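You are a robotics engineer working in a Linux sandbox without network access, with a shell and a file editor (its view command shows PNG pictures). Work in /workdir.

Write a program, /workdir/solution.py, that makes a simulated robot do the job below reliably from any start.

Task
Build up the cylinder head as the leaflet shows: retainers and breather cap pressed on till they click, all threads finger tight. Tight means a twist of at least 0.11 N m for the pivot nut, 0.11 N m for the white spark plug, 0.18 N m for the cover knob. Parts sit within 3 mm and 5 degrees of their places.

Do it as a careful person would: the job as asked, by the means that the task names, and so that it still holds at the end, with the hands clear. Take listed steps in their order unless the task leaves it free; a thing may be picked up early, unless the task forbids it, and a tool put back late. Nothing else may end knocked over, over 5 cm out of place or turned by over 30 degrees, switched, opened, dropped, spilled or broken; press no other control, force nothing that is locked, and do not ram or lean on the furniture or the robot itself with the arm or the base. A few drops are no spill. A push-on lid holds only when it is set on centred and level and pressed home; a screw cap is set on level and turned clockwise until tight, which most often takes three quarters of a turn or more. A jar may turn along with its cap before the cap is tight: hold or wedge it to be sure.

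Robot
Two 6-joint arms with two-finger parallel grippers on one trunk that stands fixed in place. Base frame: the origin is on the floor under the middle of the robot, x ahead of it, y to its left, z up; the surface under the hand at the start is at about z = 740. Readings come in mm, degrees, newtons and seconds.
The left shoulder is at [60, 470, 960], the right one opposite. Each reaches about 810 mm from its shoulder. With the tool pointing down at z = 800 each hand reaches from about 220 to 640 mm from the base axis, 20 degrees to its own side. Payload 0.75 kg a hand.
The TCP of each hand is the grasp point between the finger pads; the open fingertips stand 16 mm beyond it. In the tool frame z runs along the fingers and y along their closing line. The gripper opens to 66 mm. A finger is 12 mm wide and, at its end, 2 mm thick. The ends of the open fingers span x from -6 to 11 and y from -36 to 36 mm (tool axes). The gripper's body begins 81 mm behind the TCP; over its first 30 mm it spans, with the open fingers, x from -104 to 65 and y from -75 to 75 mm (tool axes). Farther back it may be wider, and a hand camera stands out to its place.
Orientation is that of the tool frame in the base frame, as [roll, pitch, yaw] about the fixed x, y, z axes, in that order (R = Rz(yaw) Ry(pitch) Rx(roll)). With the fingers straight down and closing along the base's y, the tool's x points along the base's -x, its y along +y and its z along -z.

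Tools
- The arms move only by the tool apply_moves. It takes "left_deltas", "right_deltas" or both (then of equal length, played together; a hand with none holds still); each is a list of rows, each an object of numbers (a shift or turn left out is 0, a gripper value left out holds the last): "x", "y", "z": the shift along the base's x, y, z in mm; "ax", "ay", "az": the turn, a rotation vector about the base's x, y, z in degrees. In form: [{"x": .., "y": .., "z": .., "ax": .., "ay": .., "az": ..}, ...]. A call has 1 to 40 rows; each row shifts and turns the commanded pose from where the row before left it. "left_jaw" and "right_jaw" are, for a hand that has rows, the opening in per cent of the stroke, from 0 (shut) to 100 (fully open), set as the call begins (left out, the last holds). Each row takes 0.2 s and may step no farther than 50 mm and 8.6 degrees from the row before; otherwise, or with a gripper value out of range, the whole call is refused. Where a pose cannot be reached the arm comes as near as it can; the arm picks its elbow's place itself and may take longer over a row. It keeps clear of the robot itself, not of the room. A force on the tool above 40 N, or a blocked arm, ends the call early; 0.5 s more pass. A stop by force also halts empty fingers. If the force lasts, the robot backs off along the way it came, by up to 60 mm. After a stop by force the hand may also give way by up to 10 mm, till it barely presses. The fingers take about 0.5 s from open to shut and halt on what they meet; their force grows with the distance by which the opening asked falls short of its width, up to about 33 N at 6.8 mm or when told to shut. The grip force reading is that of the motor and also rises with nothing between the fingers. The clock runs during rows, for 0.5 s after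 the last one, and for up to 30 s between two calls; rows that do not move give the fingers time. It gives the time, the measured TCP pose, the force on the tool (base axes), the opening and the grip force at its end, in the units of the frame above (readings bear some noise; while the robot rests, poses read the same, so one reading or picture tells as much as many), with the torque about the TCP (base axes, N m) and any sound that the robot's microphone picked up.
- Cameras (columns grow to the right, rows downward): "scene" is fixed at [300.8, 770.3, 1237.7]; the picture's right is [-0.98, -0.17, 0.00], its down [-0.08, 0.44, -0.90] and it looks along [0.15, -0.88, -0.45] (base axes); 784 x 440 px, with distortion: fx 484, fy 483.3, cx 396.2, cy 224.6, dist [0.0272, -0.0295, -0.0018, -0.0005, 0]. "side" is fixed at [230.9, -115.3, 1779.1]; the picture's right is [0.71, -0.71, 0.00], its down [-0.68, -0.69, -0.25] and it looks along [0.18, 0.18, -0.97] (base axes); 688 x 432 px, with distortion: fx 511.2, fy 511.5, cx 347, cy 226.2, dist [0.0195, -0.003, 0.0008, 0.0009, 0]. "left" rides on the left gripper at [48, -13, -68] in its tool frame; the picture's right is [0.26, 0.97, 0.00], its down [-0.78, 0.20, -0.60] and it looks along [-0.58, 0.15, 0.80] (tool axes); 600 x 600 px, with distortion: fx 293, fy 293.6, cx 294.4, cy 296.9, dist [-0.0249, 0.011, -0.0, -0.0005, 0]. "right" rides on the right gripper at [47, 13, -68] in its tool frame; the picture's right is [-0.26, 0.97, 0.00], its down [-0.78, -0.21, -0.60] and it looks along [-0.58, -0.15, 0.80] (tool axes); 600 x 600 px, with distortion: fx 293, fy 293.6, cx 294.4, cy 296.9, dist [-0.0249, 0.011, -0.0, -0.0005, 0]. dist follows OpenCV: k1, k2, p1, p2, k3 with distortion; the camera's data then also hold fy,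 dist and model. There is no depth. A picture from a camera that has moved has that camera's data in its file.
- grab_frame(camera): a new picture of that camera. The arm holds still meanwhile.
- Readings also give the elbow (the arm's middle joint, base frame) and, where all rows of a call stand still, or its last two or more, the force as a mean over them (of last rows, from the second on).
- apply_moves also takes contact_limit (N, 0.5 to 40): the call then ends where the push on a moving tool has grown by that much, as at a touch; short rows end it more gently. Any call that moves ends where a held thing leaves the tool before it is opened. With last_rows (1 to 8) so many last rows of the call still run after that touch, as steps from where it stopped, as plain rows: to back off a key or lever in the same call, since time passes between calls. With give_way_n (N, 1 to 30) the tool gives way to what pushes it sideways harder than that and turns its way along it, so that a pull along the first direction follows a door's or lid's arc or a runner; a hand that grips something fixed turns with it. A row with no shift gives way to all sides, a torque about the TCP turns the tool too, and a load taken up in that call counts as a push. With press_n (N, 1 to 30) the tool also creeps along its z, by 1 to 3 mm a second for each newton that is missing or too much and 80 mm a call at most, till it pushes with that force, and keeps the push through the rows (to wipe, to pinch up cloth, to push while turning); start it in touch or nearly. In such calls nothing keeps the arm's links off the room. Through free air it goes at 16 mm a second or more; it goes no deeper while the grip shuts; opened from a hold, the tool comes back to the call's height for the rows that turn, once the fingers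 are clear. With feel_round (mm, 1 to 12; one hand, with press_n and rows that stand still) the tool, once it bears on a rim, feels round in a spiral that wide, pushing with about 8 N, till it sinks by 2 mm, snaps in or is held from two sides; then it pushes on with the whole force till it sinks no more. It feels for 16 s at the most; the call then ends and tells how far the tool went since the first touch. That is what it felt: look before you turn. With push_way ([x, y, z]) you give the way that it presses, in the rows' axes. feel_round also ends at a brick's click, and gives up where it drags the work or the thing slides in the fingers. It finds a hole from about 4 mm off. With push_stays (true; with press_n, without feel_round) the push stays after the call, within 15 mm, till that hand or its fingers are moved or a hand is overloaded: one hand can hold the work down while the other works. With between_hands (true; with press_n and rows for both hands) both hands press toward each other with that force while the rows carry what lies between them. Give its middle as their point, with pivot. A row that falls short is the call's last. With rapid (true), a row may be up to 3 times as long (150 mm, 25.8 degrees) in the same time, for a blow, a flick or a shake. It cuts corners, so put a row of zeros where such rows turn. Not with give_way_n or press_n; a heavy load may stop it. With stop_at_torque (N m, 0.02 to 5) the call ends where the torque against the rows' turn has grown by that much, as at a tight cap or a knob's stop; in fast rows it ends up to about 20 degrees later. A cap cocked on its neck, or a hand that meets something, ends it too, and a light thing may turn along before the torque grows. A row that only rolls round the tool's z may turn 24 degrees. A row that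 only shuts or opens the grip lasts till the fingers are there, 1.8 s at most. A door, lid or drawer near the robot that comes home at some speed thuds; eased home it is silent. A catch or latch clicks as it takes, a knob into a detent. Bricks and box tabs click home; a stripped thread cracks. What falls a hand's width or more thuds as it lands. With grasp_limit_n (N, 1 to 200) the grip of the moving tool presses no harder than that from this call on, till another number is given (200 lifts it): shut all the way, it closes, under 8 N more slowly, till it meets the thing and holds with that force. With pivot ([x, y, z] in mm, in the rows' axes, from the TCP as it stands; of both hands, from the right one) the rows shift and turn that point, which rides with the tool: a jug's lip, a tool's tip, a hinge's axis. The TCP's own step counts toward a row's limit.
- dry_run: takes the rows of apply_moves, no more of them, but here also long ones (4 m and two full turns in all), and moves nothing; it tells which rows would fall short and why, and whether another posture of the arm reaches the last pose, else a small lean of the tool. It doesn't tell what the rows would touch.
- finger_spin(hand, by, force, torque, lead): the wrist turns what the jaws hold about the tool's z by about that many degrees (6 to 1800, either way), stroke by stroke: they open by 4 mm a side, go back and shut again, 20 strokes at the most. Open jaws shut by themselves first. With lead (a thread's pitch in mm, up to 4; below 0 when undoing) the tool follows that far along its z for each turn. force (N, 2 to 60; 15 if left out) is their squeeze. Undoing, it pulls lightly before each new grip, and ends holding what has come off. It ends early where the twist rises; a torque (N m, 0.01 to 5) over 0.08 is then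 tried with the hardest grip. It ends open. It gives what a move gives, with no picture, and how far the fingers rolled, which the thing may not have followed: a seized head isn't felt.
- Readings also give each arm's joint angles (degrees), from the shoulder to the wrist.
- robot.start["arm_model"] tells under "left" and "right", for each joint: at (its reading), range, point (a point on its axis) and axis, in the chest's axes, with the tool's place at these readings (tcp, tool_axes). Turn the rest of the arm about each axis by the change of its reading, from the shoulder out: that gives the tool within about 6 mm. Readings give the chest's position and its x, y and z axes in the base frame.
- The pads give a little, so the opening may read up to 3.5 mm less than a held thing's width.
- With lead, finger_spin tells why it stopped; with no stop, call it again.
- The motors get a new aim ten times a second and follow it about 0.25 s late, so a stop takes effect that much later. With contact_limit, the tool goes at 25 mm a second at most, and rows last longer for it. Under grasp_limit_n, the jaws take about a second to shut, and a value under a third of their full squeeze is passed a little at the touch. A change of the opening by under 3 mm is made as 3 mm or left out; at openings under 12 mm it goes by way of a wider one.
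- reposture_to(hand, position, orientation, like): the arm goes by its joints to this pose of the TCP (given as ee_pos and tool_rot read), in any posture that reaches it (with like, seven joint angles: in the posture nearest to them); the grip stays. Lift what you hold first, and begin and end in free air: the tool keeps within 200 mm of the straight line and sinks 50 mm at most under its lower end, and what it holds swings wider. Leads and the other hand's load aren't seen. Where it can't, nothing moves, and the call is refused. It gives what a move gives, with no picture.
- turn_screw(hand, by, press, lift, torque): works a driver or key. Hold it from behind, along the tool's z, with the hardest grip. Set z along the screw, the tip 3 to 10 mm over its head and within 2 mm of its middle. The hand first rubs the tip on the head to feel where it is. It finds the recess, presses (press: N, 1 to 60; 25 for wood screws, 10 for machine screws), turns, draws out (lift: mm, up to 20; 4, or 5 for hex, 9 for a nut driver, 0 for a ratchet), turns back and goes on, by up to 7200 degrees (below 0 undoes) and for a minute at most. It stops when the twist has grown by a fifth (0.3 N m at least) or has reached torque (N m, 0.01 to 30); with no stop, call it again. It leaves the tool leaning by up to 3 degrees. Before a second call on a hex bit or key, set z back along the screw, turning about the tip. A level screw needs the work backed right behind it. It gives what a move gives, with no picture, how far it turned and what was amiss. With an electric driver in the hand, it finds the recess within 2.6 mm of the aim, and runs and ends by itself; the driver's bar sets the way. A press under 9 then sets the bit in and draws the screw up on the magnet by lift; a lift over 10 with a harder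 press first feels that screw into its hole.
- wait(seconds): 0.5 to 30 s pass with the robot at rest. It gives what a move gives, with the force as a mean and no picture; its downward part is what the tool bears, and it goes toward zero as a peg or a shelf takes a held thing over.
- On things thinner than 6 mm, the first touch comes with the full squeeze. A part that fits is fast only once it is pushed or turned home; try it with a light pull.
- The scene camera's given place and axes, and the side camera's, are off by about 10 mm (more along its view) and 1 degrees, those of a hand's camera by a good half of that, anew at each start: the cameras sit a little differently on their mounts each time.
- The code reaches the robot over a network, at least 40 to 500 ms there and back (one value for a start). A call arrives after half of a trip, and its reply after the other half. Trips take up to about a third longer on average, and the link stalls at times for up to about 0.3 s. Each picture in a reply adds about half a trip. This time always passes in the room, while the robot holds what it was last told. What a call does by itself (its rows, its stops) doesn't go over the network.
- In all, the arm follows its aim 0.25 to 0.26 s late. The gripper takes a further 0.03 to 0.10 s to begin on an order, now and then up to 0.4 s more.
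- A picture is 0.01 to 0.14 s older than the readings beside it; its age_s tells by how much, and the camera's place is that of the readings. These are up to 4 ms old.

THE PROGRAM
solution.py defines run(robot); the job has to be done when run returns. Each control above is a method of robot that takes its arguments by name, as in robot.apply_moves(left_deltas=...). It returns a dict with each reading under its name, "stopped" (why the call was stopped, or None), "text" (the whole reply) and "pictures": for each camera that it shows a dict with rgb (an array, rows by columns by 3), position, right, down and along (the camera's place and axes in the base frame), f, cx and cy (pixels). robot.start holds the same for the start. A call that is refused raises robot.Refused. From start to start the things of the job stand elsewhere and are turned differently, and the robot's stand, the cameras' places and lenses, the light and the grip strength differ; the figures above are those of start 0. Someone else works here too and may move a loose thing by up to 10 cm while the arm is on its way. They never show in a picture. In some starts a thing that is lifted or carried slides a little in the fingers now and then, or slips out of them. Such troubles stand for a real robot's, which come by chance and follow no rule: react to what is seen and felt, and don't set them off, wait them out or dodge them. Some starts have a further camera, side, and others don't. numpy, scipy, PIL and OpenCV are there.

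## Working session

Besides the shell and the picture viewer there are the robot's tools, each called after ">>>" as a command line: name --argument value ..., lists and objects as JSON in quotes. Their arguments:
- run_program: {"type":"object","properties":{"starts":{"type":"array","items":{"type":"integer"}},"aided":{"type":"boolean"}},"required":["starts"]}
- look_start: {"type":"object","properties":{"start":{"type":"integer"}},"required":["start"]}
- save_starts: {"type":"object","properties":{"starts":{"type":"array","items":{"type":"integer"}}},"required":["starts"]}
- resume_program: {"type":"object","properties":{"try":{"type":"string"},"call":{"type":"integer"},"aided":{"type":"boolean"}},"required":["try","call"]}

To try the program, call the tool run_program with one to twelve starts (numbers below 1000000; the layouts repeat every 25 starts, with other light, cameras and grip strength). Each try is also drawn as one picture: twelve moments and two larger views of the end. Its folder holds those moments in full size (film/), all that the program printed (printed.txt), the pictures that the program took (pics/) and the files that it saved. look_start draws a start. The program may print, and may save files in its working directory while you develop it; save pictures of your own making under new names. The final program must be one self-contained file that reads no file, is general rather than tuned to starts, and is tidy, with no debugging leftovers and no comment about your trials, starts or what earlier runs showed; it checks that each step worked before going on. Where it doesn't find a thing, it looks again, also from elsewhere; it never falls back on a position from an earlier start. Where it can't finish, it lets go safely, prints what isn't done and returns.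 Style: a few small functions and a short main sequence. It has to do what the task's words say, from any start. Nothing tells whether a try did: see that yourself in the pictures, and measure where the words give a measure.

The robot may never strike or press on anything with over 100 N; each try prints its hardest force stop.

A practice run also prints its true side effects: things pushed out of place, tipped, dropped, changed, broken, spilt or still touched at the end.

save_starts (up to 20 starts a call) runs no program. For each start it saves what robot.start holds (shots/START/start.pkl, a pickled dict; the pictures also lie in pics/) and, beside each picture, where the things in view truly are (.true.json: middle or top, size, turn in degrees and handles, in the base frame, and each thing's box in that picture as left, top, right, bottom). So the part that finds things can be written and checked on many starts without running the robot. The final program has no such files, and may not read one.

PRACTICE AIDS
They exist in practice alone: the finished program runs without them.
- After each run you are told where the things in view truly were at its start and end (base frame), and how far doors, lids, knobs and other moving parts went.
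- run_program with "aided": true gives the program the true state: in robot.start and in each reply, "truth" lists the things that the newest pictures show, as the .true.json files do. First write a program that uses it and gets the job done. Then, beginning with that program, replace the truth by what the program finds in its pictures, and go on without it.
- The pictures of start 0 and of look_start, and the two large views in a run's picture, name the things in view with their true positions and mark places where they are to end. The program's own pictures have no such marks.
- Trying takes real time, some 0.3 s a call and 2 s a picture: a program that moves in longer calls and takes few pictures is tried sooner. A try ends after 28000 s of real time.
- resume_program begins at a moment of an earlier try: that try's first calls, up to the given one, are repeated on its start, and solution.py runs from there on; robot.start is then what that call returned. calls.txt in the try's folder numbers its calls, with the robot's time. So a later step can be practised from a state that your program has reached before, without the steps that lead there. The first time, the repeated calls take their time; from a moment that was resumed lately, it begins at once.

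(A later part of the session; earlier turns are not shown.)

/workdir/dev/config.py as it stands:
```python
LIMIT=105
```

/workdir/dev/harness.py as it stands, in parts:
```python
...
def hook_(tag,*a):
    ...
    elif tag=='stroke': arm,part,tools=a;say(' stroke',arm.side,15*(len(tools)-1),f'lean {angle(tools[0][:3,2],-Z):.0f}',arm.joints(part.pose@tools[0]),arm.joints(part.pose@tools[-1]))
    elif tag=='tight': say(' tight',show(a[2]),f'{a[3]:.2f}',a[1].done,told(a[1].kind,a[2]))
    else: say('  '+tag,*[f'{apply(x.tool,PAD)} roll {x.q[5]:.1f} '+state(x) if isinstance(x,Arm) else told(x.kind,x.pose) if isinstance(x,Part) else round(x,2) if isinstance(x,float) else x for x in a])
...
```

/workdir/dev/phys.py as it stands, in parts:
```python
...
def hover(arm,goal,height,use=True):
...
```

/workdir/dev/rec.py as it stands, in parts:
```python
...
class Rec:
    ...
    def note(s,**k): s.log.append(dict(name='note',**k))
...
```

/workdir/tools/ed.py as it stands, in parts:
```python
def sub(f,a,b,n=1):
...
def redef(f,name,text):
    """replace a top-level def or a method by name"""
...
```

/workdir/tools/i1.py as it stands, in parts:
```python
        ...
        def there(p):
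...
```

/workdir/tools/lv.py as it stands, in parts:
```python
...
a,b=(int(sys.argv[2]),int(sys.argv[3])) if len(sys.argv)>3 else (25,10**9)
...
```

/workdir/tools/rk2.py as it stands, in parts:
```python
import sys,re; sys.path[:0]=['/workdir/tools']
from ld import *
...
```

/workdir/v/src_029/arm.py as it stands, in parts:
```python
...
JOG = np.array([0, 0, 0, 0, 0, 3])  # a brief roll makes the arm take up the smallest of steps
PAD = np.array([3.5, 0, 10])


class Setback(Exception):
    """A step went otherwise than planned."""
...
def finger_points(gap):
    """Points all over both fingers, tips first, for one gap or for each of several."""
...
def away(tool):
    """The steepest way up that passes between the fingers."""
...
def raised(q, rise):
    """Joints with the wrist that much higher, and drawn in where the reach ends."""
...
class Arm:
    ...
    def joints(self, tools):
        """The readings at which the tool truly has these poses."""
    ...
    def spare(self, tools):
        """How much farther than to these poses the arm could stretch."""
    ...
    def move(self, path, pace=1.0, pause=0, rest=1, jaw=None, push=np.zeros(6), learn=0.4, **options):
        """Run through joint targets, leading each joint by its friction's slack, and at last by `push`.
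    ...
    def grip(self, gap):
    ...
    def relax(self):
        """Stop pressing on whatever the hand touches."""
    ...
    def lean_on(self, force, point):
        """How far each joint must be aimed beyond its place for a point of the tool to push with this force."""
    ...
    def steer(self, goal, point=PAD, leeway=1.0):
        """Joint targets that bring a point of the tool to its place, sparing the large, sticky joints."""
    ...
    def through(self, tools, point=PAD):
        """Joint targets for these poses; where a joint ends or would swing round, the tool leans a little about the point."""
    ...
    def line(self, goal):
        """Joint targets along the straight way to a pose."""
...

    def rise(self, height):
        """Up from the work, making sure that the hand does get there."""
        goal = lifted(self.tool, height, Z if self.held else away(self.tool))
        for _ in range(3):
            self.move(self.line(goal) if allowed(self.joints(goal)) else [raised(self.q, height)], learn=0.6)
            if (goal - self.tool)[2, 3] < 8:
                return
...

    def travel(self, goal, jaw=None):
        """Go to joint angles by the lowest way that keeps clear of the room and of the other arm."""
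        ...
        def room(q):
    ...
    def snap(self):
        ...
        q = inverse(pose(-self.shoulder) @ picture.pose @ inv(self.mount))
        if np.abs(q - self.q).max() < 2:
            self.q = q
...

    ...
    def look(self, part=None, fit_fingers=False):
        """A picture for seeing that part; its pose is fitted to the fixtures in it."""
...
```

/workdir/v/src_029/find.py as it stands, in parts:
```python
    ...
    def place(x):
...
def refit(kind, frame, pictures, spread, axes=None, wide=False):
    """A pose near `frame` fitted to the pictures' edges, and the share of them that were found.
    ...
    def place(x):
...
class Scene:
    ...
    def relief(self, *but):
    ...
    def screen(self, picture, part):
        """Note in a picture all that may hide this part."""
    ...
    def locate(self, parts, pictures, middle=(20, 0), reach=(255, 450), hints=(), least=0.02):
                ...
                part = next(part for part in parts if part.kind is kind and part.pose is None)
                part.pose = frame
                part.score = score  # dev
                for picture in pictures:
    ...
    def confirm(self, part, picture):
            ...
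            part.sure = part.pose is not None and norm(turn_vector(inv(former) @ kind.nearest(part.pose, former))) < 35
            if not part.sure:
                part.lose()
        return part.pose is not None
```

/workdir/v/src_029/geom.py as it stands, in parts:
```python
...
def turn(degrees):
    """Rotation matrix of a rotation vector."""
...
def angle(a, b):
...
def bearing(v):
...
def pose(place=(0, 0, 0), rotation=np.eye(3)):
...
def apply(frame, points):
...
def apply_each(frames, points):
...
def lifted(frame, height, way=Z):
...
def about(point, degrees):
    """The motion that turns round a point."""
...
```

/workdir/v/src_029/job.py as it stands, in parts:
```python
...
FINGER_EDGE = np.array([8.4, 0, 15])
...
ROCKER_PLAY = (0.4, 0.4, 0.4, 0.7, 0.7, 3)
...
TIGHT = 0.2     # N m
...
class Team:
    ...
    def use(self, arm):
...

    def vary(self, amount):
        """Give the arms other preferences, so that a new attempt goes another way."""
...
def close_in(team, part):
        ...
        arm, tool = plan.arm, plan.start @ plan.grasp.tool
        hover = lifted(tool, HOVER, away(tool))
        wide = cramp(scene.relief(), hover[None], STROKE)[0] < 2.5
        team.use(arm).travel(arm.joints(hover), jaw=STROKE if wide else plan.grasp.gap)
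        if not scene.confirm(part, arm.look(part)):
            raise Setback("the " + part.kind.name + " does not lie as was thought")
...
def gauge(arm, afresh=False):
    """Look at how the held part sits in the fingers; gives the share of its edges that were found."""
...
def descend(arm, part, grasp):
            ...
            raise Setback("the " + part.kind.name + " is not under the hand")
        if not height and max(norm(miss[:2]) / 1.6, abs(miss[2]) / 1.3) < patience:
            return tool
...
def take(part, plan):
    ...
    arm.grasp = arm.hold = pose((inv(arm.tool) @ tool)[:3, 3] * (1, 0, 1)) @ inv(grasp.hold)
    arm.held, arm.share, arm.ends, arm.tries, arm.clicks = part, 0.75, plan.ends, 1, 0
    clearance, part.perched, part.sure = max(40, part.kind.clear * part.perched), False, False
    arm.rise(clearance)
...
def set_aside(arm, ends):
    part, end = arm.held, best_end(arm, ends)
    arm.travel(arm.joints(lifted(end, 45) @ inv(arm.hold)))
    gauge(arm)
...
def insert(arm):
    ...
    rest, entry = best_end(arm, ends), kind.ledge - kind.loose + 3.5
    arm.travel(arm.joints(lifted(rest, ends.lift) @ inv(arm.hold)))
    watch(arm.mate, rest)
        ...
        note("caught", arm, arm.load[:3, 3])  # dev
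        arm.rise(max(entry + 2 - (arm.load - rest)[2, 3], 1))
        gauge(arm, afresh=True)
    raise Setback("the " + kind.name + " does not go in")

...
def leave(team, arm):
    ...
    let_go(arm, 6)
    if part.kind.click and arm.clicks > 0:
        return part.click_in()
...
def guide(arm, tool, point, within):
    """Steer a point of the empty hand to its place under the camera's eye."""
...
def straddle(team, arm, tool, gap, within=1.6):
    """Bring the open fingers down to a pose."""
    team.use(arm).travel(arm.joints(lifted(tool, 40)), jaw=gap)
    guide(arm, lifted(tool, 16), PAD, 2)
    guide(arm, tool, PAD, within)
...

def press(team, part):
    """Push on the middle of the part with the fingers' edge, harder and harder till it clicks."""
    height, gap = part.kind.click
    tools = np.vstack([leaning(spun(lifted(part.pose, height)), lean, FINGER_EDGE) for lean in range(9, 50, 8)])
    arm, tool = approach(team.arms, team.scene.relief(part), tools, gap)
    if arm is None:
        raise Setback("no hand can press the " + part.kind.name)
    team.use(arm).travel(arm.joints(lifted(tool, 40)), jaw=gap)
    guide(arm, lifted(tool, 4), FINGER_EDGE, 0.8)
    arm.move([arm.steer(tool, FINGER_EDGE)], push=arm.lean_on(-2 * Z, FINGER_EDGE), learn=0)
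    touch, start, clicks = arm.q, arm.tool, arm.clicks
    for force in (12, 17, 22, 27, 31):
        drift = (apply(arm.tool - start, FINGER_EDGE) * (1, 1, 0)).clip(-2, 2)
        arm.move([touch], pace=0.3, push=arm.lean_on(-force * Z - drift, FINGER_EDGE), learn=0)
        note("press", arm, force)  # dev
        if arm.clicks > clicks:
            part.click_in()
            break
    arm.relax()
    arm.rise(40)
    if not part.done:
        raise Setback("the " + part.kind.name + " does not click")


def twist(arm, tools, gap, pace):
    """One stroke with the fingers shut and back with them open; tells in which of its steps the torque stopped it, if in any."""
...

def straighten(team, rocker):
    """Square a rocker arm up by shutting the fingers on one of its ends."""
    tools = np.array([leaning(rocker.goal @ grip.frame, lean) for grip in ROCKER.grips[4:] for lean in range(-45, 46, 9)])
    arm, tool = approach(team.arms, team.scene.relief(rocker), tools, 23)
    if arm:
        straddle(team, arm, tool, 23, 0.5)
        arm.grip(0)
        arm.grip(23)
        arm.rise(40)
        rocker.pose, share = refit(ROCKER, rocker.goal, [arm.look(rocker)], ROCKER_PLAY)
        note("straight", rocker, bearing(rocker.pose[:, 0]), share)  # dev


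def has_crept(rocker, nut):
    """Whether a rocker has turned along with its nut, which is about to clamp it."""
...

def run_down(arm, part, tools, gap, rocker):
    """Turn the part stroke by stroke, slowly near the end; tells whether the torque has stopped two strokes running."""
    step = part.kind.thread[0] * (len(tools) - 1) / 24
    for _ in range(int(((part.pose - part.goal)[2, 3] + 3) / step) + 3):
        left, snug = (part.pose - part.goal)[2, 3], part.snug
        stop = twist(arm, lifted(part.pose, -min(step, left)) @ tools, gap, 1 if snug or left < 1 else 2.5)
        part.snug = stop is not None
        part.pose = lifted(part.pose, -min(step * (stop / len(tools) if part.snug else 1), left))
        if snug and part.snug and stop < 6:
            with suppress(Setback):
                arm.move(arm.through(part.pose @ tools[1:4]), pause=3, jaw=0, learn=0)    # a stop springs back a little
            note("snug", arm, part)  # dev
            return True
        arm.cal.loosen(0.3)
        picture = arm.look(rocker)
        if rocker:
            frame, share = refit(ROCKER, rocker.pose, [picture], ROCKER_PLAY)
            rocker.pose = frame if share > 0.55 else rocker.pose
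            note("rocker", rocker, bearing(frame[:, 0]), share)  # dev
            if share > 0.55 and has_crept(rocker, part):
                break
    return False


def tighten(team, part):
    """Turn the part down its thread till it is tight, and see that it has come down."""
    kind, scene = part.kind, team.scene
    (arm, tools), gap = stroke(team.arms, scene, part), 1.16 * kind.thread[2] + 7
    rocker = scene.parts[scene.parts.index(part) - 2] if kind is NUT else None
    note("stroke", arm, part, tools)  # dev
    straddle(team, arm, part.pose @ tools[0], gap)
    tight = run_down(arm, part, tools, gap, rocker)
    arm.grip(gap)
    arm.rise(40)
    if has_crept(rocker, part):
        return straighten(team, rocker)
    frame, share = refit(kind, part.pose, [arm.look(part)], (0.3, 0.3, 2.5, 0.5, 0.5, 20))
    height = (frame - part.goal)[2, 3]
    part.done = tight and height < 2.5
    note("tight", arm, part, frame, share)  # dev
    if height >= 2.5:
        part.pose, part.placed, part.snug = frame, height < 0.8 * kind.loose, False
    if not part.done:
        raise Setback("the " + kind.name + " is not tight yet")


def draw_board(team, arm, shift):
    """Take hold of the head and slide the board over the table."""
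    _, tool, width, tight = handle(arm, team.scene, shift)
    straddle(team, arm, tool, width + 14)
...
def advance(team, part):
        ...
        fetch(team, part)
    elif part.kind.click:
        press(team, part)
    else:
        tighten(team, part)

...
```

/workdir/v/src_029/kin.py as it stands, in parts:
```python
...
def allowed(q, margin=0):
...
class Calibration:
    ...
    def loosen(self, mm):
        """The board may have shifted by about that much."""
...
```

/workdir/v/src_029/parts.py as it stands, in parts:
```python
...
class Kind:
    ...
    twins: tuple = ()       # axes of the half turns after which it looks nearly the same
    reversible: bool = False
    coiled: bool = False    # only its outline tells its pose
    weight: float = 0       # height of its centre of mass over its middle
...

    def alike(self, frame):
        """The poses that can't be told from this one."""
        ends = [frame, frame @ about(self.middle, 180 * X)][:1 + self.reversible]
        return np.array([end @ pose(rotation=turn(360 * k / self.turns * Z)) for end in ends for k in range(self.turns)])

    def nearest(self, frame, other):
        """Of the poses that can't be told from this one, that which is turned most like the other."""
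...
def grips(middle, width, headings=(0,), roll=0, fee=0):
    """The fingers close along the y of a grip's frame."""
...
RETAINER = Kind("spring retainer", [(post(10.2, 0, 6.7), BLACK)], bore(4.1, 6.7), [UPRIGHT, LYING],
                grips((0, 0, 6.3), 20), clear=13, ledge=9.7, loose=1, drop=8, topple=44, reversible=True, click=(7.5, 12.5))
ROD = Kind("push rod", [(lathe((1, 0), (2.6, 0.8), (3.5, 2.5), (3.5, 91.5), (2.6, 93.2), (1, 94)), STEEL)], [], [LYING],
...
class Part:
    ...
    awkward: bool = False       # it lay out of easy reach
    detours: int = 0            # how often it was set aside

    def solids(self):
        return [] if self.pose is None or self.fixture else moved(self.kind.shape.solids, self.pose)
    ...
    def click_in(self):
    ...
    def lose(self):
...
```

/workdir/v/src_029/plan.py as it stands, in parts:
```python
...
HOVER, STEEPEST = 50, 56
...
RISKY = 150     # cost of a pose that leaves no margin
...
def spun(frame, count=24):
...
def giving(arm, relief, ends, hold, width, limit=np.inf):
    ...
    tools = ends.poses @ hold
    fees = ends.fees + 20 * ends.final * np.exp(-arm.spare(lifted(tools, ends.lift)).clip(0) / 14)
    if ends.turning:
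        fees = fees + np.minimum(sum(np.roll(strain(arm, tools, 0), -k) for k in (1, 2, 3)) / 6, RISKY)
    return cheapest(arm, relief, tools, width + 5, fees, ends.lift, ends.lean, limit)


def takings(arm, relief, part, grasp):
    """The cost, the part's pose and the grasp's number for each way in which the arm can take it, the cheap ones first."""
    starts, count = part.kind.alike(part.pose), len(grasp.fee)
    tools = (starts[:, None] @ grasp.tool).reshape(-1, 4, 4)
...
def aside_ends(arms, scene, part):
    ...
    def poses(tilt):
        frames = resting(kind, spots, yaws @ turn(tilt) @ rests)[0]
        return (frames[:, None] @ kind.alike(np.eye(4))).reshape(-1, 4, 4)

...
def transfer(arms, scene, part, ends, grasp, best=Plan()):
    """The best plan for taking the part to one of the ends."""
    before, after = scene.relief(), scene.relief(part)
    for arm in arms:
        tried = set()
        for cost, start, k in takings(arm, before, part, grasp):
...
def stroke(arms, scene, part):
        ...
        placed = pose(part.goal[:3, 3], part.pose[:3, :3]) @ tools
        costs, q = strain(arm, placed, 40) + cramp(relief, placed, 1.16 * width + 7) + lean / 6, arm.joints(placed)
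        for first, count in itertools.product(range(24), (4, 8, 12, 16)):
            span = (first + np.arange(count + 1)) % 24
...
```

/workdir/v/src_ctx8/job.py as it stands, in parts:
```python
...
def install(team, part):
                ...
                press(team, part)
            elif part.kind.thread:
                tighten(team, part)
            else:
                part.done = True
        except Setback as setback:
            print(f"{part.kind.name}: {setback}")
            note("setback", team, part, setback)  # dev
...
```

```bash
cd /workdir; cp -r src v/src_ctx19_start
cat > /tmp/e.py <<'E'
import sys; sys.path[:0]=['/workdir/tools']
from ed import *
# retainer: looks the same either way up but is not
sub('parts','''    reversible: bool = False
''','''    reversible: bool = False    # it looks the same either way up,
    sided: bool = False     # and yet goes on only one way
''')
redef('parts','alike','''    def ends_up(self, frame):
        return [frame, frame @ about(self.middle, 180 * X)][:1 + self.reversible]

    def alike(self, frame, in_use=False):
        """The poses that can't be told from this one, or those of them that serve as well."""
        ends = [frame] if in_use and self.sided else self.ends_up(frame)
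        return np.array([end @ pose(rotation=turn(360 * k / self.turns * Z)) for end in ends for k in range(self.turns)])
''') if False else None
sub('parts','''    def alike(self, frame):
        """The poses that can't be told from this one."""
        ends = [frame, frame @ about(self.middle, 180 * X)][:1 + self.reversible]
''','''    def alike(self, frame, in_use=False):
        """The poses that can't be told from this one, or only those of them that serve as well."""
        ends = [frame, frame @ about(self.middle, 180 * X)][:1 + (self.reversible and not (in_use and self.sided))]
''')
sub('parts','topple=44, reversible=True, click','topple=44, reversible=True, sided=True, click')
sub('parts','''    detours: int = 0            # how often it was set aside
''','''    detours: int = 0            # how often it was set aside
    balked: tuple = ()          # its axis in the tool's frame, each time that it wouldn't go in
''')
sub('plan','part.kind.alike(part.pose), len(grasp.fee)','part.kind.alike(part.pose, in_use=True), len(grasp.fee)')
sub('plan','kind.alike(np.eye(4))).reshape','kind.alike(np.eye(4), in_use=True)).reshape')
sub('find','''                part.pose = frame
                part.score''','''                part.pose = kind.nearest(frame, np.eye(4)) if kind.sided else frame
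                part.score''')
sub('find','''            if not part.sure:
                part.lose()
        return part.pose is not None''','''            if not part.sure:
                part.lose()
            elif kind.sided:
                part.pose = kind.nearest(part.pose, former)
        return part.pose is not None''')
# shut fingers, balked grips
sub('plan','''    fees = ends.fees + 20 * ends.final * np.exp(-arm.spare(lifted(tools, ends.lift)).clip(0) / 14)
''','''    fees = ends.fees
    if ends.final:
        jammed = relief.room(apply_each(tools, finger_points(width - 1))) < -2
        fees = fees + RISKY * jammed + 20 * np.exp(-arm.spare(lifted(tools, ends.lift)).clip(0) / 14)
''')
sub('plan','''    before, after = scene.relief(), scene.relief(part)
''','''    before, after = scene.relief(), scene.relief(part)
    grasp = grasp._replace(fee=grasp.fee + sum(12 * ends.final * (angle(grasp.hold[:, 2, :3], axis) < 13) for axis in part.balked))
''')
sub('plan','''        costs, q = strain(arm, placed, 40) + cramp(relief, placed, 1.16 * width + 7) + lean / 6, arm.joints(placed)
''','''        q = arm.joints(placed)
        costs = strain(arm, placed, 15) + cramp(relief, placed, 1.16 * width + 7) + lean / 6 + ((45 - q[:, 2]).clip(0) / 5) ** 2
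''')
# arm
sub('arm','''    def rise(self, height):
        """Up from the work, making sure that the hand does get there."""
        goal = lifted(self.tool, height, Z if self.held else away(self.tool))
        for _ in range(3):
            self.move(self.line(goal) if allowed(self.joints(goal)) else [raised(self.q, height)], learn=0.6)
''','''    def over(self, tool, height, way=Z):
        """Joints for a pose that far over this one; drawn in where the arm would be stretched, since it swings there."""
        q = self.joints(lifted(tool, height, way))
        return q if allowed(q) and q[2] > STRETCHED else raised(self.joints(tool), height)

    def rise(self, height):
        """Up from the work, making sure that the hand does get there."""
        goal = lifted(self.tool, height, Z if self.held else away(self.tool))
        for _ in range(3):
            self.move(self.line(goal) if allowed(self.joints(goal)) else [raised(self.q, height)], learn=0.6)
''')
sub('arm','''PAD = np.array([3.5, 0, 10])
''','''PAD = np.array([3.5, 0, 10])
STRETCHED = 22  # degrees of the elbow
''')
sub('arm','if np.abs(q - self.q).max() < 2:','if np.abs(q - self.q).max() < 20:')
# job
sub('job','''    def vary(self, amount):''','''    def clicked(self):
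        """Whether a click was heard since a part was last taken up."""
        return sum(arm.clicks for arm in self.arms) > 0

    def vary(self, amount):''')
sub('job','''        hover = lifted(tool, HOVER, away(tool))
        wide = cramp(scene.relief(), hover[None], STROKE)[0] < 2.5
        team.use(arm).travel(arm.joints(hover), jaw=STROKE if wide else plan.grasp.gap)
''','''        hover = arm.over(tool, HOVER, away(tool))
        wide = cramp(scene.relief(), arm.cal.tool(hover)[None], STROKE)[0] < 2.5
        team.use(arm).travel(hover, jaw=STROKE if wide else plan.grasp.gap)
''')
sub('job','max(norm(miss[:2]) / 1.6, abs(miss[2]) / 1.3) < patience','max(norm(miss[:2]) / 1.6, miss[2] / 1.3, -miss[2] / 1.9) < patience')
sub('job','''    arm.held, arm.share, arm.ends, arm.tries, arm.clicks = part, 0.75, plan.ends, 1, 0
''','''    arm.held, arm.share, arm.ends, arm.tries = part, 0.75, plan.ends, 1
    arm.clicks = arm.mate.clicks = 0
''')
sub('job','arm.travel(arm.joints(lifted(end, 45) @ inv(arm.hold)))','arm.travel(arm.over(end @ inv(arm.hold), 45))')
sub('job','arm.travel(arm.joints(lifted(rest, ends.lift) @ inv(arm.hold)))','arm.travel(arm.over(rest @ inv(arm.hold), ends.lift))')
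sub('job','''        arm.rise(max(entry + 2 - (arm.load - rest)[2, 3], 1))
        gauge(arm, afresh=True)
    raise Setback("the " + kind.name + " does not go in")''','''        room = entry + 2 - (arm.load - rest)[2, 3]
        if room < -3 and n:     # it is the hand that is held up
            break
        arm.rise(max(room, 1))
        gauge(arm, afresh=True)
    arm.held.balked += (arm.hold[:3, 2],)
    raise Setback("the " + kind.name + " does not go in")''')
sub('job','if part.kind.click and arm.clicks > 0:','if part.kind.click and team.clicked():')
redef('job','guide','''def guide(arm, tool, point, within, vertical=2):
    """Steer a point of the empty hand to its place under the camera's eye; gives the last picture."""
    for patience in np.linspace(1, 1.5, 5):
        picture = arm.look()
        miss = apply(tool - arm.tool, point)
        if max(norm(miss[:2]) / within, abs(miss[2]) / vertical) < patience:
            break
        arm.move([arm.steer(tool, point, 1.5)])
    return picture
''')
sub('job','''    team.use(arm).travel(arm.joints(lifted(tool, 40)), jaw=gap)
    guide(arm, lifted(tool, 16), PAD, 2)''','''    team.use(arm).travel(arm.over(tool, 40), jaw=gap)
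    guide(arm, lifted(tool, 16), PAD, 2)''')
redef('job','press','''def press(team, part):
    """Push on the middle of the part with the fingers' edge, harder and harder till it clicks."""
    height, gap = part.kind.click
    tools = np.vstack([leaning(spun(lifted(part.pose, height)), lean, FINGER_EDGE) for lean in range(9, 50, 8)])
    arm, tool = approach(team.arms, team.scene.relief(part), tools, gap)
    if arm is None:
        raise Setback("no hand can press the " + part.kind.name)
    team.use(arm).travel(arm.over(tool, 40), jaw=gap)
    guide(arm, lifted(tool, 4), FINGER_EDGE, 0.8)
    arm.move([arm.steer(tool, FINGER_EDGE)], push=arm.lean_on(-2 * Z, FINGER_EDGE), learn=0)
    touch, start = arm.q, arm.tool
    for force in (12, 17, 22, 27, 31):
        if team.clicked():
            break
        drift = (apply(arm.tool - start, FINGER_EDGE) * (1, 1, 0)).clip(-2, 2)
        arm.move([touch], pace=0.3, push=arm.lean_on(-force * Z - drift, FINGER_EDGE), learn=0)
        note("press", arm, force)  # dev
    arm.relax()
    arm.rise(40)
    if not team.clicked():
        team.tally[part.kind] += 1
        if part.kind.sided and team.tally[part.kind] % 3 == 0:      # then it sits upside down
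            part.pose, part.placed = part.pose @ about(part.kind.middle, 180 * X), False
        raise Setback("the " + part.kind.name + " does not click")
''')
sub('job','''    elif part.kind.click:
        press(team, part)
    else:
        tighten(team, part)''','''    elif part.kind.thread:
        tighten(team, part)
    elif team.clicked():
        part.click_in()
    else:
        press(team, part)''')
redef('job','twist','''def twist(arm, tools, gap, pace, torque=TIGHT):
    """One stroke with the fingers shut and back with them open; tells in which of its steps the torque stopped it, if in any."""
    path, stop = arm.through(tools), None
    try:
        arm.move(path[1:], pace, pause=3, rest=0, jaw=0, learn=0, stop_at_torque=torque)
    except Setback as setback:
        if "torque" not in str(setback):
            raise
        stop = np.abs(path - arm.q).sum(1).argmin()
    note("twist", arm, stop)  # dev
    if arm.gap < 8:
        raise Setback("the fingers have slid off")
    back = path[stop::-1]
    if angle(tools[0][:3, 2], -Z) > 3 and len(back) > 1:    # a leaning hand dips on its way
        back = [*arm.through(lifted(tools[stop::-1], 12)), path[0]]
    arm.move(back, 2.5, pause=3, jaw=gap, learn=0.2)
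    return stop


def skew(scene, rocker, picture):
    """By how many degrees a rocker arm is turned from its place."""
    scene.screen(picture, rocker)
    fits = [refit(ROCKER, rocker.goal @ pose(rotation=turn(yaw * Z)), [picture], ROCKER_PLAY) for yaw in (-5, 0, 5)]
    frame, share = max(fits, key=lambda found: found[1])
    rocker.pose = frame if share > 0.6 else rocker.pose
    note("rocker", rocker, bearing(frame[:, 0]), share)  # dev
    return abs(bearing(rocker.pose[:, 0]))
''')
redef('job','straighten','''def straighten(team, rocker):
    """Square a rocker arm up by shutting the fingers on one of its ends."""
    tools = np.array([leaning(rocker.goal @ grip.frame, lean) for grip in ROCKER.grips[4:] for lean in range(-45, 46, 9)])
    arm, tool = approach(team.arms, team.scene.relief(rocker), tools, 23)
    if arm:
        straddle(team, arm, tool, 23, 0.5)
        arm.grip(0)
        arm.grip(23)
        arm.rise(40)
        skew(team.scene, rocker, arm.look())
''')
redef('job','has_crept','''def slacken(team, arm, nut, tools, gap):
    """Undo a nut by half a turn or more."""
    straddle(team, arm, nut.pose @ tools[-1], gap)
    nut.snug = False
    for _ in range(0, 12, len(tools) - 1):
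        twist(arm, nut.pose @ tools[::-1], gap, 1, 4 * TIGHT)
        nut.pose = lifted(nut.pose, NUT.thread[0] * (len(tools) - 1) / 24)
        guide(arm, nut.pose @ tools[-1], PAD, 4, 3)
    arm.rise(40)
''')
redef('job','run_down','''def run_down(arm, part, tools, gap, rocker):
    """Turn the part stroke by stroke, slowly near the end; tells whether the torque has stopped two strokes running.

    It ends early where the rocker arm that a nut is about to clamp has turned along.
    """
    step = part.kind.thread[0] * (len(tools) - 1) / 24
    for _ in range(int(((part.pose - part.goal)[2, 3] + 3) / step) + 3):
        left, snug = (part.pose - part.goal)[2, 3], part.snug
        stop = twist(arm, lifted(part.pose, -min(step, left)) @ tools, gap, 1 if snug or left < 1 else 2.5)
        part.snug = stop is not None
        part.pose = lifted(part.pose, -min(step * (stop / len(tools) if part.snug else 1), left))
        if snug and part.snug and stop < 6:
            with suppress(Setback):
                arm.move(arm.through(part.pose @ tools[1:4]), pause=3, jaw=0, learn=0)    # a stop springs back a little
            note("snug", arm, part)  # dev
            return True
        arm.cal.loosen(0.3)
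        picture = guide(arm, part.pose @ tools[0], PAD, 4, 3.5)
        if rocker and not part.snug and 0.2 < left - step < 1.8 and skew(arm.scene, rocker, picture) > 2.6:
            break
    return False
''')
redef('job','tighten','''def tighten(team, part):
    """Turn the part down its thread till it is tight, and see that it has come down; a nut's rocker arm has to lie straight."""
    kind, scene = part.kind, team.scene
    (arm, tools), gap = stroke(team.arms, scene, part), 1.16 * kind.thread[2] + 7
    rocker = scene.parts[scene.parts.index(part) - 2]
    rocker = rocker if kind is NUT and team.tally[rocker] < 7 else None
    note("stroke", arm, part, tools)  # dev
    straddle(team, arm, part.pose @ tools[0], gap)
    tight = run_down(arm, part, tools, gap, rocker)
    arm.grip(gap)
    arm.rise(40)
    picture = arm.look(part)
    frame, share = refit(kind, part.pose, [picture], (0.3, 0.3, 2.5, 0.5, 0.5, 20))
    height = (frame - part.goal)[2, 3]
    note("tight", arm, part, frame, share)  # dev
    if height >= 2.5:
        part.pose, part.placed, part.snug = frame, height < 0.8 * kind.loose, False
    elif rocker and skew(scene, rocker, picture) > (3.6 if tight else 2):
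        team.tally[rocker] += 1
        if part.snug:
            slacken(team, arm, part, tools, gap)
        straighten(team, rocker)
    elif tight:
        part.done = True
''')
E
cat tools/ed.py; python3 /tmp/e.py && grep -n "tally" src/job.py | cut -c1-140
```

```text
def sub(f,a,b,n=1):
    f=f if '/' in f else f'/workdir/src/{f}.py'
    s=open(f).read();assert s.count(a)>=1,(f,a);open(f,'w').write(s.replace(a,b) if n==0 else s.replace(a,b,n))
def redef(f,name,text):
    """replace a top-level def or a method by name"""
    import re
    f=f if '/' in f else f'/workdir/src/{f}.py'
    L=open(f).read().split('\n');i=next(k for k,l in enumerate(L) if re.match(rf'\s*(def|class) {name}\b',l));ind=len(L[i])-len(L[i].lstrip())
    j=next((k for k in range(i+1,len(L)) if L[k].strip() and len(L[k])-len(L[k].lstrip())<=ind),len(L))
    while not L[j-1].strip(): j-=1
    if not text:
        while j<len(L) and not L[j].strip(): j+=1
    open(f,'w').write('\n'.join(L[:i]+(text.strip('\n').split('\n') if text else [])+L[j:]))
22:        self.chance, self.tally = np.random.default_rng(0), Counter()
416:        team.tally[part.kind] += 1
417:        if part.kind.sided and team.tally[part.kind] % 3 == 0:      # then it sits upside down
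502:    rocker = rocker if kind is NUT and team.tally[rocker] < 7 else None
515:        team.tally[rocker] += 1
563:    if team.tally[cause] >= 3 or (cause is None and (waiting or norm(scene.home[:2, 3]) < ASTRAY)):
568:        team.tally[cause] += 1
587:    team.tally[GASKET] += caught
589:        if caught and team.tally[GASKET] % 4:
```

```bash
cd /workdir; cat > /tmp/e.py <<'E'
import sys; sys.path[:0]=['/workdir/tools']
from ed import *
sub('job','team.tally[part.kind]','team.tally["press", part]',0)
sub('job','team.tally[rocker]','team.tally["straighten", rocker]',0)
sub('job','team.tally[cause]','team.tally["draw", cause]',0)
sub('job','team.tally[GASKET]','team.tally["shove"]',0)
sub('job','''    if height >= 2.5:
        part.pose, part.placed, part.snug = frame, height < 0.8 * kind.loose, False
    elif rocker and skew(scene, rocker, picture) > (3.6 if tight else 2):
        team.tally["straighten", rocker] += 1
        if part.snug:
            slacken(team, arm, part, tools, gap)
        straighten(team, rocker)
    elif tight:
        part.done = True
''','''    if height >= 2.5:
        part.pose, part.placed, part.snug = frame, height < 0.8 * kind.loose, False
    elif rocker and skew(scene, rocker, picture) > (3.6 if tight else 2):
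        team.tally["straighten", rocker] += 1
        if part.snug:
            slacken(team, arm, part, tools, gap)
        return straighten(team, rocker)
    part.done = tight and height < 2.5
    if not part.done:
        raise Setback("the " + kind.name + " is not tight yet")
''')
sub('/workdir/dev/harness.py',"f'{a[3]:.2f}',a[1].done,","f'{a[3]:.2f}',")
E
python3 /tmp/e.py; cat tools/st2.sh; (sh tools/st2.sh 25 0.05 40 0.1 > /tmp/stub.out 2>&1 &) ; python3 tools/lv.py 029_start154 220 395 | cut -c1-165
```

```text
export OMP_NUM_THREADS=1 OPENBLAS_NUM_THREADS=1; cd /workdir
(timeout 550 python3 tools/stub.py $1 $2 > v/a.txt 2>&1 & timeout 550 python3 tools/stub.py $3 $4 > v/b.txt 2>&1; wait)
tail -n 8 v/a.txt; tail -n 8 v/b.txt
for s in $1 $3; do echo "-- $s"; grep -A8 "hook error\|Traceback" /tmp/stub/x_start$s/log.txt | tail -n 20; grep "SETBACK" /tmp/stub/x_start$s/log.txt | sed 's/ F \[.*//; s/^[0-9]* !! SETBACK//' | sort | uniq -c; done
220 == rod#4 placed=False t=380 real=1148 cpu=164
220 plan rod right cost 5 lean 9 w 6.5 gap 18.901825490704063 final True tilt 9
222 confirm [ 80.8 150.9 0. ] tilt 0.8 yaw 0 0.00 |true [ 75.6 152. 47. ] err [ 5.3 -1.8 -0. ] yaw -7 tilt 2
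224-228 near x3 0.71 miss [-0.2  0.2 -0.2] err [ 9.6 -1.8 -0. ] tt 2
231-231 gauge x1 0.89/1 [ 82.  151.4  59.3] err [ 5.  -1.6  0.3] tt 3
231 == rod#4 placed=False t=393 real=1180 cpu=167
232 watch left [-12.4 209.7 195.5]
235-235 gauge x1 0.85/2 [ 38.4  16.1 114.3] err [ 1.2 -0.8  0.3] tt 2
237 !! SETBACK rod stopped in row 1 (right hand): the held thing left the tool; the commanded pose is now the measured one F [0.0, -0.1, -1.0] T [0.11, -0.04, 0.05] 
238 == rod#4 placed=False t=408 real=1212 cpu=171
239 == rod#4 placed=False t=409 real=1214 cpu=171
246 inspect 0.54 False [36.6 18.6 27. ] tilt 8.4 yaw 0 |true [ 3.6 110.6 15. ] err [ 26.1 -91.3 58.5] yaw 120 tilt 88
246 == rod#4 placed=False t=436 real=1266 cpu=179
246 plan rod right cost 26 lean -9 w 6.5 gap 18.874968226985107 final True tilt 17
248 confirm [32.4 19.8 26.6] tilt 5.3 yaw 0 0.00 |true [ 3.6 110.6 15. ] err [ 32.8 -92.4 58.4] yaw 120 tilt 88
248 plan rod right cost 7 lean 9 w 6.5 gap 18.901825490704063 final True tilt 4
250 confirm [39.8 26.8 27.2] tilt 4.7 yaw -0 0.00 |true [ 3.6 110.6 15. ] err [ 34.4 -87.1 59.1] yaw 120 tilt 88
252-252 near x1 0.00 miss [ 0.3  1.9 -0.2] err [ 34.4 -87.1  59.1] tt 88
252 !! SETBACK rod the push rod is not under the hand F [7.8, 5.4, 0.5] T [-0.06, 0.1, 0.05] gap 18.5
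254 == rod#4 placed=False t=463 real=1308 cpu=187
261 inspect 0.58 False [37.3 25.9 41. ] tilt 14.2 yaw -1 |true [ 3.6 110.6 15. ] err [ 23. -89. 71.6] yaw 120 tilt 88
261 == rod#4 placed=False t=487 real=1354 cpu=195
261 plan rod right cost 16 lean -9 w 6.5 gap 18.874968226985107 final True tilt 5
263 confirm [37.4 26. 41. ] tilt 13.7 yaw -1 0.00 |true [ 3.6 110.6 15. ] err [ 23.5 -88.8 71.6] yaw 120 tilt 88
263 plan rod right cost 13 lean 0 w 6.5 gap 18.874968226985107 final True tilt 14
265 confirm [37.5 25.9 41. ] tilt 13.6 yaw -1 0.00 |true [ 3.6 110.6 15. ] err [ 23.6 -89. 71.6] yaw 120 tilt 88
267-269 near x2 1.00 miss [0.8 0.5 0.1] err [ 23.6 -88.7  71.6] tt 88
270 !! SETBACK rod the fingers did not close on the push rod F [-2.9, -0.6, 2.7] T [0.0, -0.08, 0.0] gap 12.5
273 == rod#4 placed=False t=507 real=1400 cpu=201
281 inspect 0.63 False [34.4 37.8 54.6] tilt 16.8 yaw -1 |true [ 4.6 110.7 15. ] err [ 19.1 -81.3 84.6] yaw 120 tilt 88
281 == rod#4 placed=False t=532 real=1449 cpu=207
281 plan rod right cost 12 lean -9 w 6.5 gap 18.901825490704063 final True tilt 16
283 !! SETBACK rod the push rod does not lie as was thought F [5.5, 5.0, -0.3] T [-0.09, 0.09, -0.05] gap 65.3
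285 == rod#4 placed=False t=543 real=1469 cpu=211
291 inspect 0.71 False [29.4 25.6 43. ] tilt 8.8 yaw -0 |true [ 4.6 110.7 15. ] err [ 18.3 -88.4 74.5] yaw 120 tilt 88
291 == rod#4 placed=False t=565 real=1507 cpu=217
291 plan rod right cost 8 lean 0 w 6.5 gap 18.901825490704063 final True tilt 9
293 confirm [29.6 25.6 43. ] tilt 8.4 yaw -0 0.00 |true [ 4.6 110.7 15. ] err [ 19.1 -88.7 74.5] yaw 120 tilt 88
295-299 near x3 0.80 miss [1.1 0.2 0.1] err [ 20.  -88.3  74.5] tt 88
300 !! SETBACK rod the fingers did not close on the push rod F [4.8, 4.1, 0.4] T [-0.28, 0.27, 0.05] gap 12.2
302 == rod#4 placed=False t=581 real=1550 cpu=220
309 inspect 0.68 False [36.7 19.3 39.8] tilt 13.3 yaw 0 |true [ 4.6 110.7 15. ] err [ 21.3 -90.2 70.6] yaw 120 tilt 88
309 == rod#4 placed=False t=603 real=1595 cpu=228
309 plan rod right cost 13 lean -18 w 6.5 gap 18.901825490704063 final True tilt 7
311 confirm [36.2 19.9 39.7] tilt 11.7 yaw 0 0.00 |true [ 4.6 110.7 15. ] err [ 22. -91. 70.7] yaw 120 tilt 88
313-317 near x3 1.00 miss [0.5 0.5 0.5] err [ 22.4 -91.2  70.7] tt 88
318 !! SETBACK rod the fingers did not close on the push rod F [-1.9, 0.6, 3.0] T [0.21, -0.12, -0.2] gap 12.2
320 == rod#4 placed=False t=620 real=1646 cpu=231
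327 inspect 0.74 False [34.8 9.8 39. ] tilt 14.2 yaw 1 |true [ 4.6 110.7 15. ] err [ 21.2 -93.8 69.6] yaw 120 tilt 88
327 == rod#4 placed=False t=642 real=1680 cpu=237
327 plan rod right cost 29 lean -9 w 6.5 gap 18.901825490704063 final True tilt 14
329 confirm [34.8 10.1 39. ] tilt 14.0 yaw 1 0.00 |true [ 4.6 110.7 15. ] err [ 21. -93.8 69.6] yaw 120 tilt 88
331-337 near x4 0.56 miss [ -2.3  -3.6 -12.1] err [ 18.4 -90.7  69.5] tt 88
339 !! SETBACK rod stopped in row 2 (right hand): the force on the tool passed its limit at 55 N (the readings are from after the F [0.7, 3.7, 12.5] T [-0.29, 0.17, 
340 == rod#4 placed=False t=658 real=1724 cpu=241
346 inspect 0.53 False [39.1 6.1 55.8] tilt 18.1 yaw 1 |true [ 3.6 110.6 15. ] err [ 23. -96.8 85.5] yaw 121 tilt 88
352 search
352 rod [-34.9 154.4 11.8] tilt 97.5 yaw -48 0.43
352 == rod#4 placed=False t=697 real=1785 cpu=249
352 plan rod right cost 20 lean -45 w 6.5 gap 18.98597507010058 final True tilt 37
354 confirm [-29.6 153.8 12.6] tilt 89.1 yaw 129 0.43 |true [ 3.6 110.6 15. ] err [-3.4 6.9 -1.7] yaw 121 tilt 88
354 plan rod right cost 20 lean -54 w 6.5 gap 18.83555977509797 final True tilt 37
356 confirm [-29.1 153.2 12.5] tilt 89.0 yaw 129 0.43 |true [ 3.6 110.6 15. ] err [-3. 6.2 -1.7] yaw 121 tilt 88
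358-362 near x3 0.83 miss [ 0.6 -1.5  1.1] err [-0.3  2.7 -1.6] tt 88
365-365 gauge x1 0.91/1 [34.7 77.6 51.8] err [ 0.5  3.8 -3.1] tt 88
365 == rod#4 placed=False t=713 real=1815 cpu=252
366 watch left [-152.3 73.6 177.7]
369-378 gauge x4 0.90/2 [41.2 20.3 90.5] err [-0.2 -0.   4.5] tt 179
378 lower 53.0 0 52.5
381-381 gauge x1 0.91/2 [40.6 21.  71.5] err [-0.6  0.2  3.5] tt 180
381 lower 34.5 0.0 33.5
384-384 gauge x1 0.93/2 [39.7 21.8 51.1] err [-0.1  0.4  3.1] tt 179
384 lower 15.5 0.0 13.06
387-387 gauge x1 0.91/2 [40.5 21.9 39.8] err [-0.3  0.5  1.8] tt 180
387 lower 0 0.0 1.8
390-390 gauge x1 0.90/2 [40.2 20.8 39.6] err [-0.9  0.4  1.6] tt 179
390 lower 0 0.0 1.54
395 inspect 0.87 True [42.1 21. 37.2] tilt 1.3 yaw -74 |true [41.6 20. 85. ] err [ 0.5 -0.1 -0.8] yaw 144 tilt 180
395 == rod#5 placed=False t=746 real=1914 cpu=260
395 plan rod right cost 8 lean 18 w 6.5 gap 18.901825490704063 final True tilt 18
```

```bash
cd /workdir; python3 tools/lv.py 029_start165 135 351 | cut -c1-130 | grep -v "^[0-9]* lower" | head -70
```

```text
135 inspect 1.00 True [ -3.6 -18.9 99.2] tilt 1.3 yaw 15 |true [ -3.8 -20.7 107. ] err [0.1 1.7 2.7] yaw 145 tilt 0
135 == retainer#2 placed=False t=273 real=836 cpu=106
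135 plan retainer left cost 8 lean 9 w 20 gap 32.4 final True tilt 9
137 weak look left 0.6485943775100401
137 confirm [-31.5 109.2 0. ] tilt 0.0 yaw -80 0.57 |true [-29.9 106. 4. ] err [-1.7 3.2 -0.6] yaw 35 tilt 0
139 weak look left 0.6486486486486487
139-139 near x1 0.96 miss [ 1.1 -1.1 -0.4] err [-1.4  3.3 -0.6] tt 0
141 weak look left 0.6413793103448275
141-143 near x2 0.91 miss [-0.4 -0.2 -0.2] err [-1.6  3.3 -0.6] tt 0
146 weak look left 0.6515679442508711
146-146 gauge x1 0.94/1 [-33.2 109.6  38.4] err [-1.4  3.3 -0.3] tt 0
146 == retainer#2 placed=False t=295 real=890 cpu=113
147 watch right [ 42.4 -205.8 102.9]
150-156 gauge x3 0.91/2 [ -2.7  18.1 129.6] err [-1.1  0.9  0.9] tt 2
156 caught [ -2.5 17.9 135.1] roll -47.5 F [-3.5, 7.7, 4.6] T [-0.03, -0.08, 0.0] gap 19.3 [ -2.7 18.1 129.6]
159-177 gauge x7 0.88/2 [ -3.   18.6 129.1] err [-0.6  0.4  0.4] tt 1
177 caught [ -2.9 18.5 134.8] roll -45.1 F [0.6, 0.2, 6.2] T [0.04, 0.17, -0.01] gap 19.3 [ -3. 18.6 129.1]
180-183 gauge x2 0.91/2 [ -3.4  18.2 128.9] err [-0.9  1.   0.2] tt 1
183 caught [ -3.3 18.1 134.6] roll -45.6 F [-3.7, 8.5, 3.8] T [-0.06, 0.02, -0.08] gap 19.3 [ -3.4 18.2 128.9]
186-192 gauge x3 0.91/2 [ -1.7  19.3 128.7] err [-0.4  0.1  0. ] tt 2
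192 caught [ -1.7 19.1 134.5] roll -46.0 F [-1.0, 2.7, 6.2] T [0.05, 0.08, -0.02] gap 19.3 [ -1.7 19.3 128.7]
195-207 gauge x5 0.93/2 [ -4.4  19.6 128.1] err [-1.   0.2  0.4] tt 2
207 caught [ -4. 19.4 133.3] roll -48.1 F [-1.9, 1.7, 5.3] T [0.13, 0.11, -0.02] gap 19.1 [ -4.4 19.6 128.1]
210-213 gauge x2 0.93/2 [ -4.3  18.7 128.6] err [-0.8  0.3  0.9] tt 2
213 caught [ -3.9 18.4 133.8] roll -48.5 F [-3.7, 4.9, 5.5] T [-0.02, -0.01, -0.15] gap 19.1 [ -4.3 18.7 128.6]
216-222 gauge x3 0.91/2 [ -3.1  18.2 129.5] err [-0.7 -0.   0.9] tt 2
225-225 gauge x1 0.92/2 [ -3.1  18.2 129.5] err [-0.7 -0.1  0.9] tt 2
228-228 gauge x1 0.89/2 [ -3.5  18.5 129.4] err [-1.   0.2  0.8] tt 2
231-231 gauge x1 0.94/2 [ -3.5  18.5 129.3] err [-1.   0.2  0.7] tt 0
231 caught [ -3.3 18.5 134.5] roll -49.7 F [2.8, -2.5, 10.9] T [-0.08, -0.08, 0.02] gap 19.1 [ -3.5 18.5 129.3]
234-234 gauge x1 0.94/2 [ -3.   18.8 134. ] err [-0.6 -0.6  0.4] tt 0
234 !! SETBACK retainer the spring retainer does not go in F [3.9, -4.5, -2.6] T [0.04, 0.1, 0.0] gap 19.1
236 == retainer#2 placed=False t=376 real=1249 cpu=131
240-240 gauge x1 0.87/2 [ -3.2  17.9 136. ] err [-0.6  0.6  0.4] tt 0
242 watch right [-259.9 12.4 124.6]
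245-257 gauge x5 0.87/2 [ -3.2  19.3 130. ] err [-1.9  0.1  1.3] tt 1
260-260 gauge x1 0.89/2 [ -3.1  19.3 129.9] err [-1.7  0.   1.3] tt 1
263-263 gauge x1 0.89/2 [ -3.1  19.3 129.8] err [-1.7  0.   1.2] tt 1
266-266 gauge x1 0.89/2 [ -3.2  19.4 129.7] err [-1.7  0.2  1. ] tt 1
266 caught [ -2.5 19.3 134.3] roll -50.6 F [5.1, -5.3, 11.8] T [0.07, 0.01, 0.02] gap 19.1 [ -3.2 19.4 129.7]
269-275 gauge x3 0.90/2 [ -2.9  19.4 129.8] err [-1.5  0.3  1.2] tt 3
275 caught [ -2.7 19.5 134.8] roll -50.3 F [-3.0, 6.0, 5.6] T [-0.08, 0.06, -0.09] gap 19.1 [ -2.9 19.4 129.8]
278-281 gauge x2 0.91/2 [ -2.5  17.8 130.3] err [-0.9  0.7  1.6] tt 3
281 caught [ -1.8 17.8 134.8] roll -50.6 F [-2.2, 2.4, 5.4] T [0.02, 0.08, 0.02] gap 19.1 [ -2.5 17.8 130.3]
284-296 gauge x5 0.93/2 [ -2.1  19.  130.1] err [-1.6  0.9  1.4] tt 2
296 caught [ -1.4 19. 134.6] roll -50.4 F [-1.0, 1.5, 7.2] T [0.11, 0.19, -0.02] gap 19.1 [ -2.1 19. 130.1]
299-314 gauge x6 0.90/2 [ -3.1  19.  130.1] err [-1.6  0.8  1.5] tt 2
314 caught [ -2.3 19. 134.4] roll -50.9 F [-3.0, 5.0, 5.7] T [-0.08, 0.02, -0.11] gap 19.1 [ -3.1 19. 130.1]
317-326 gauge x4 0.91/2 [ -4.8  18.8 129.2] err [-1.3  0.5  1.5] tt 1
329-329 gauge x1 0.87/2 [ -6.4  20.3 125.8] err [-1.   0.8  1.2] tt 1
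332-332 gauge x1 0.91/2 [ -6.   19.9 121.1] err [-1.6  0.4  1.5] tt 1
335-335 gauge x1 0.93/2 [ -5.9  19.7 121.1] err [-1.6 -0.8  1.5] tt 1
340 inspect 0.85 True [ -5.3 19.7 121. ] tilt 1.6 yaw -14 |true [ -4.2 20.4 123. ] err [-1.2 -0.7 1.4] yaw 117 tilt 0
340 == retainer#2 placed=True t=473 real=1649 cpu=154
349 press [ -2.5 21.3 131.9] roll -68.8 F [6.5, -4.9, 13.3] T [0.13, -0.02, -0.09] gap 12.2 snap 12
351 == retainer#3 placed=False t=498 real=1693 cpu=159
351 plan retainer left cost 8 lean 9 w 20 gap 32.4 final True tilt 9
```

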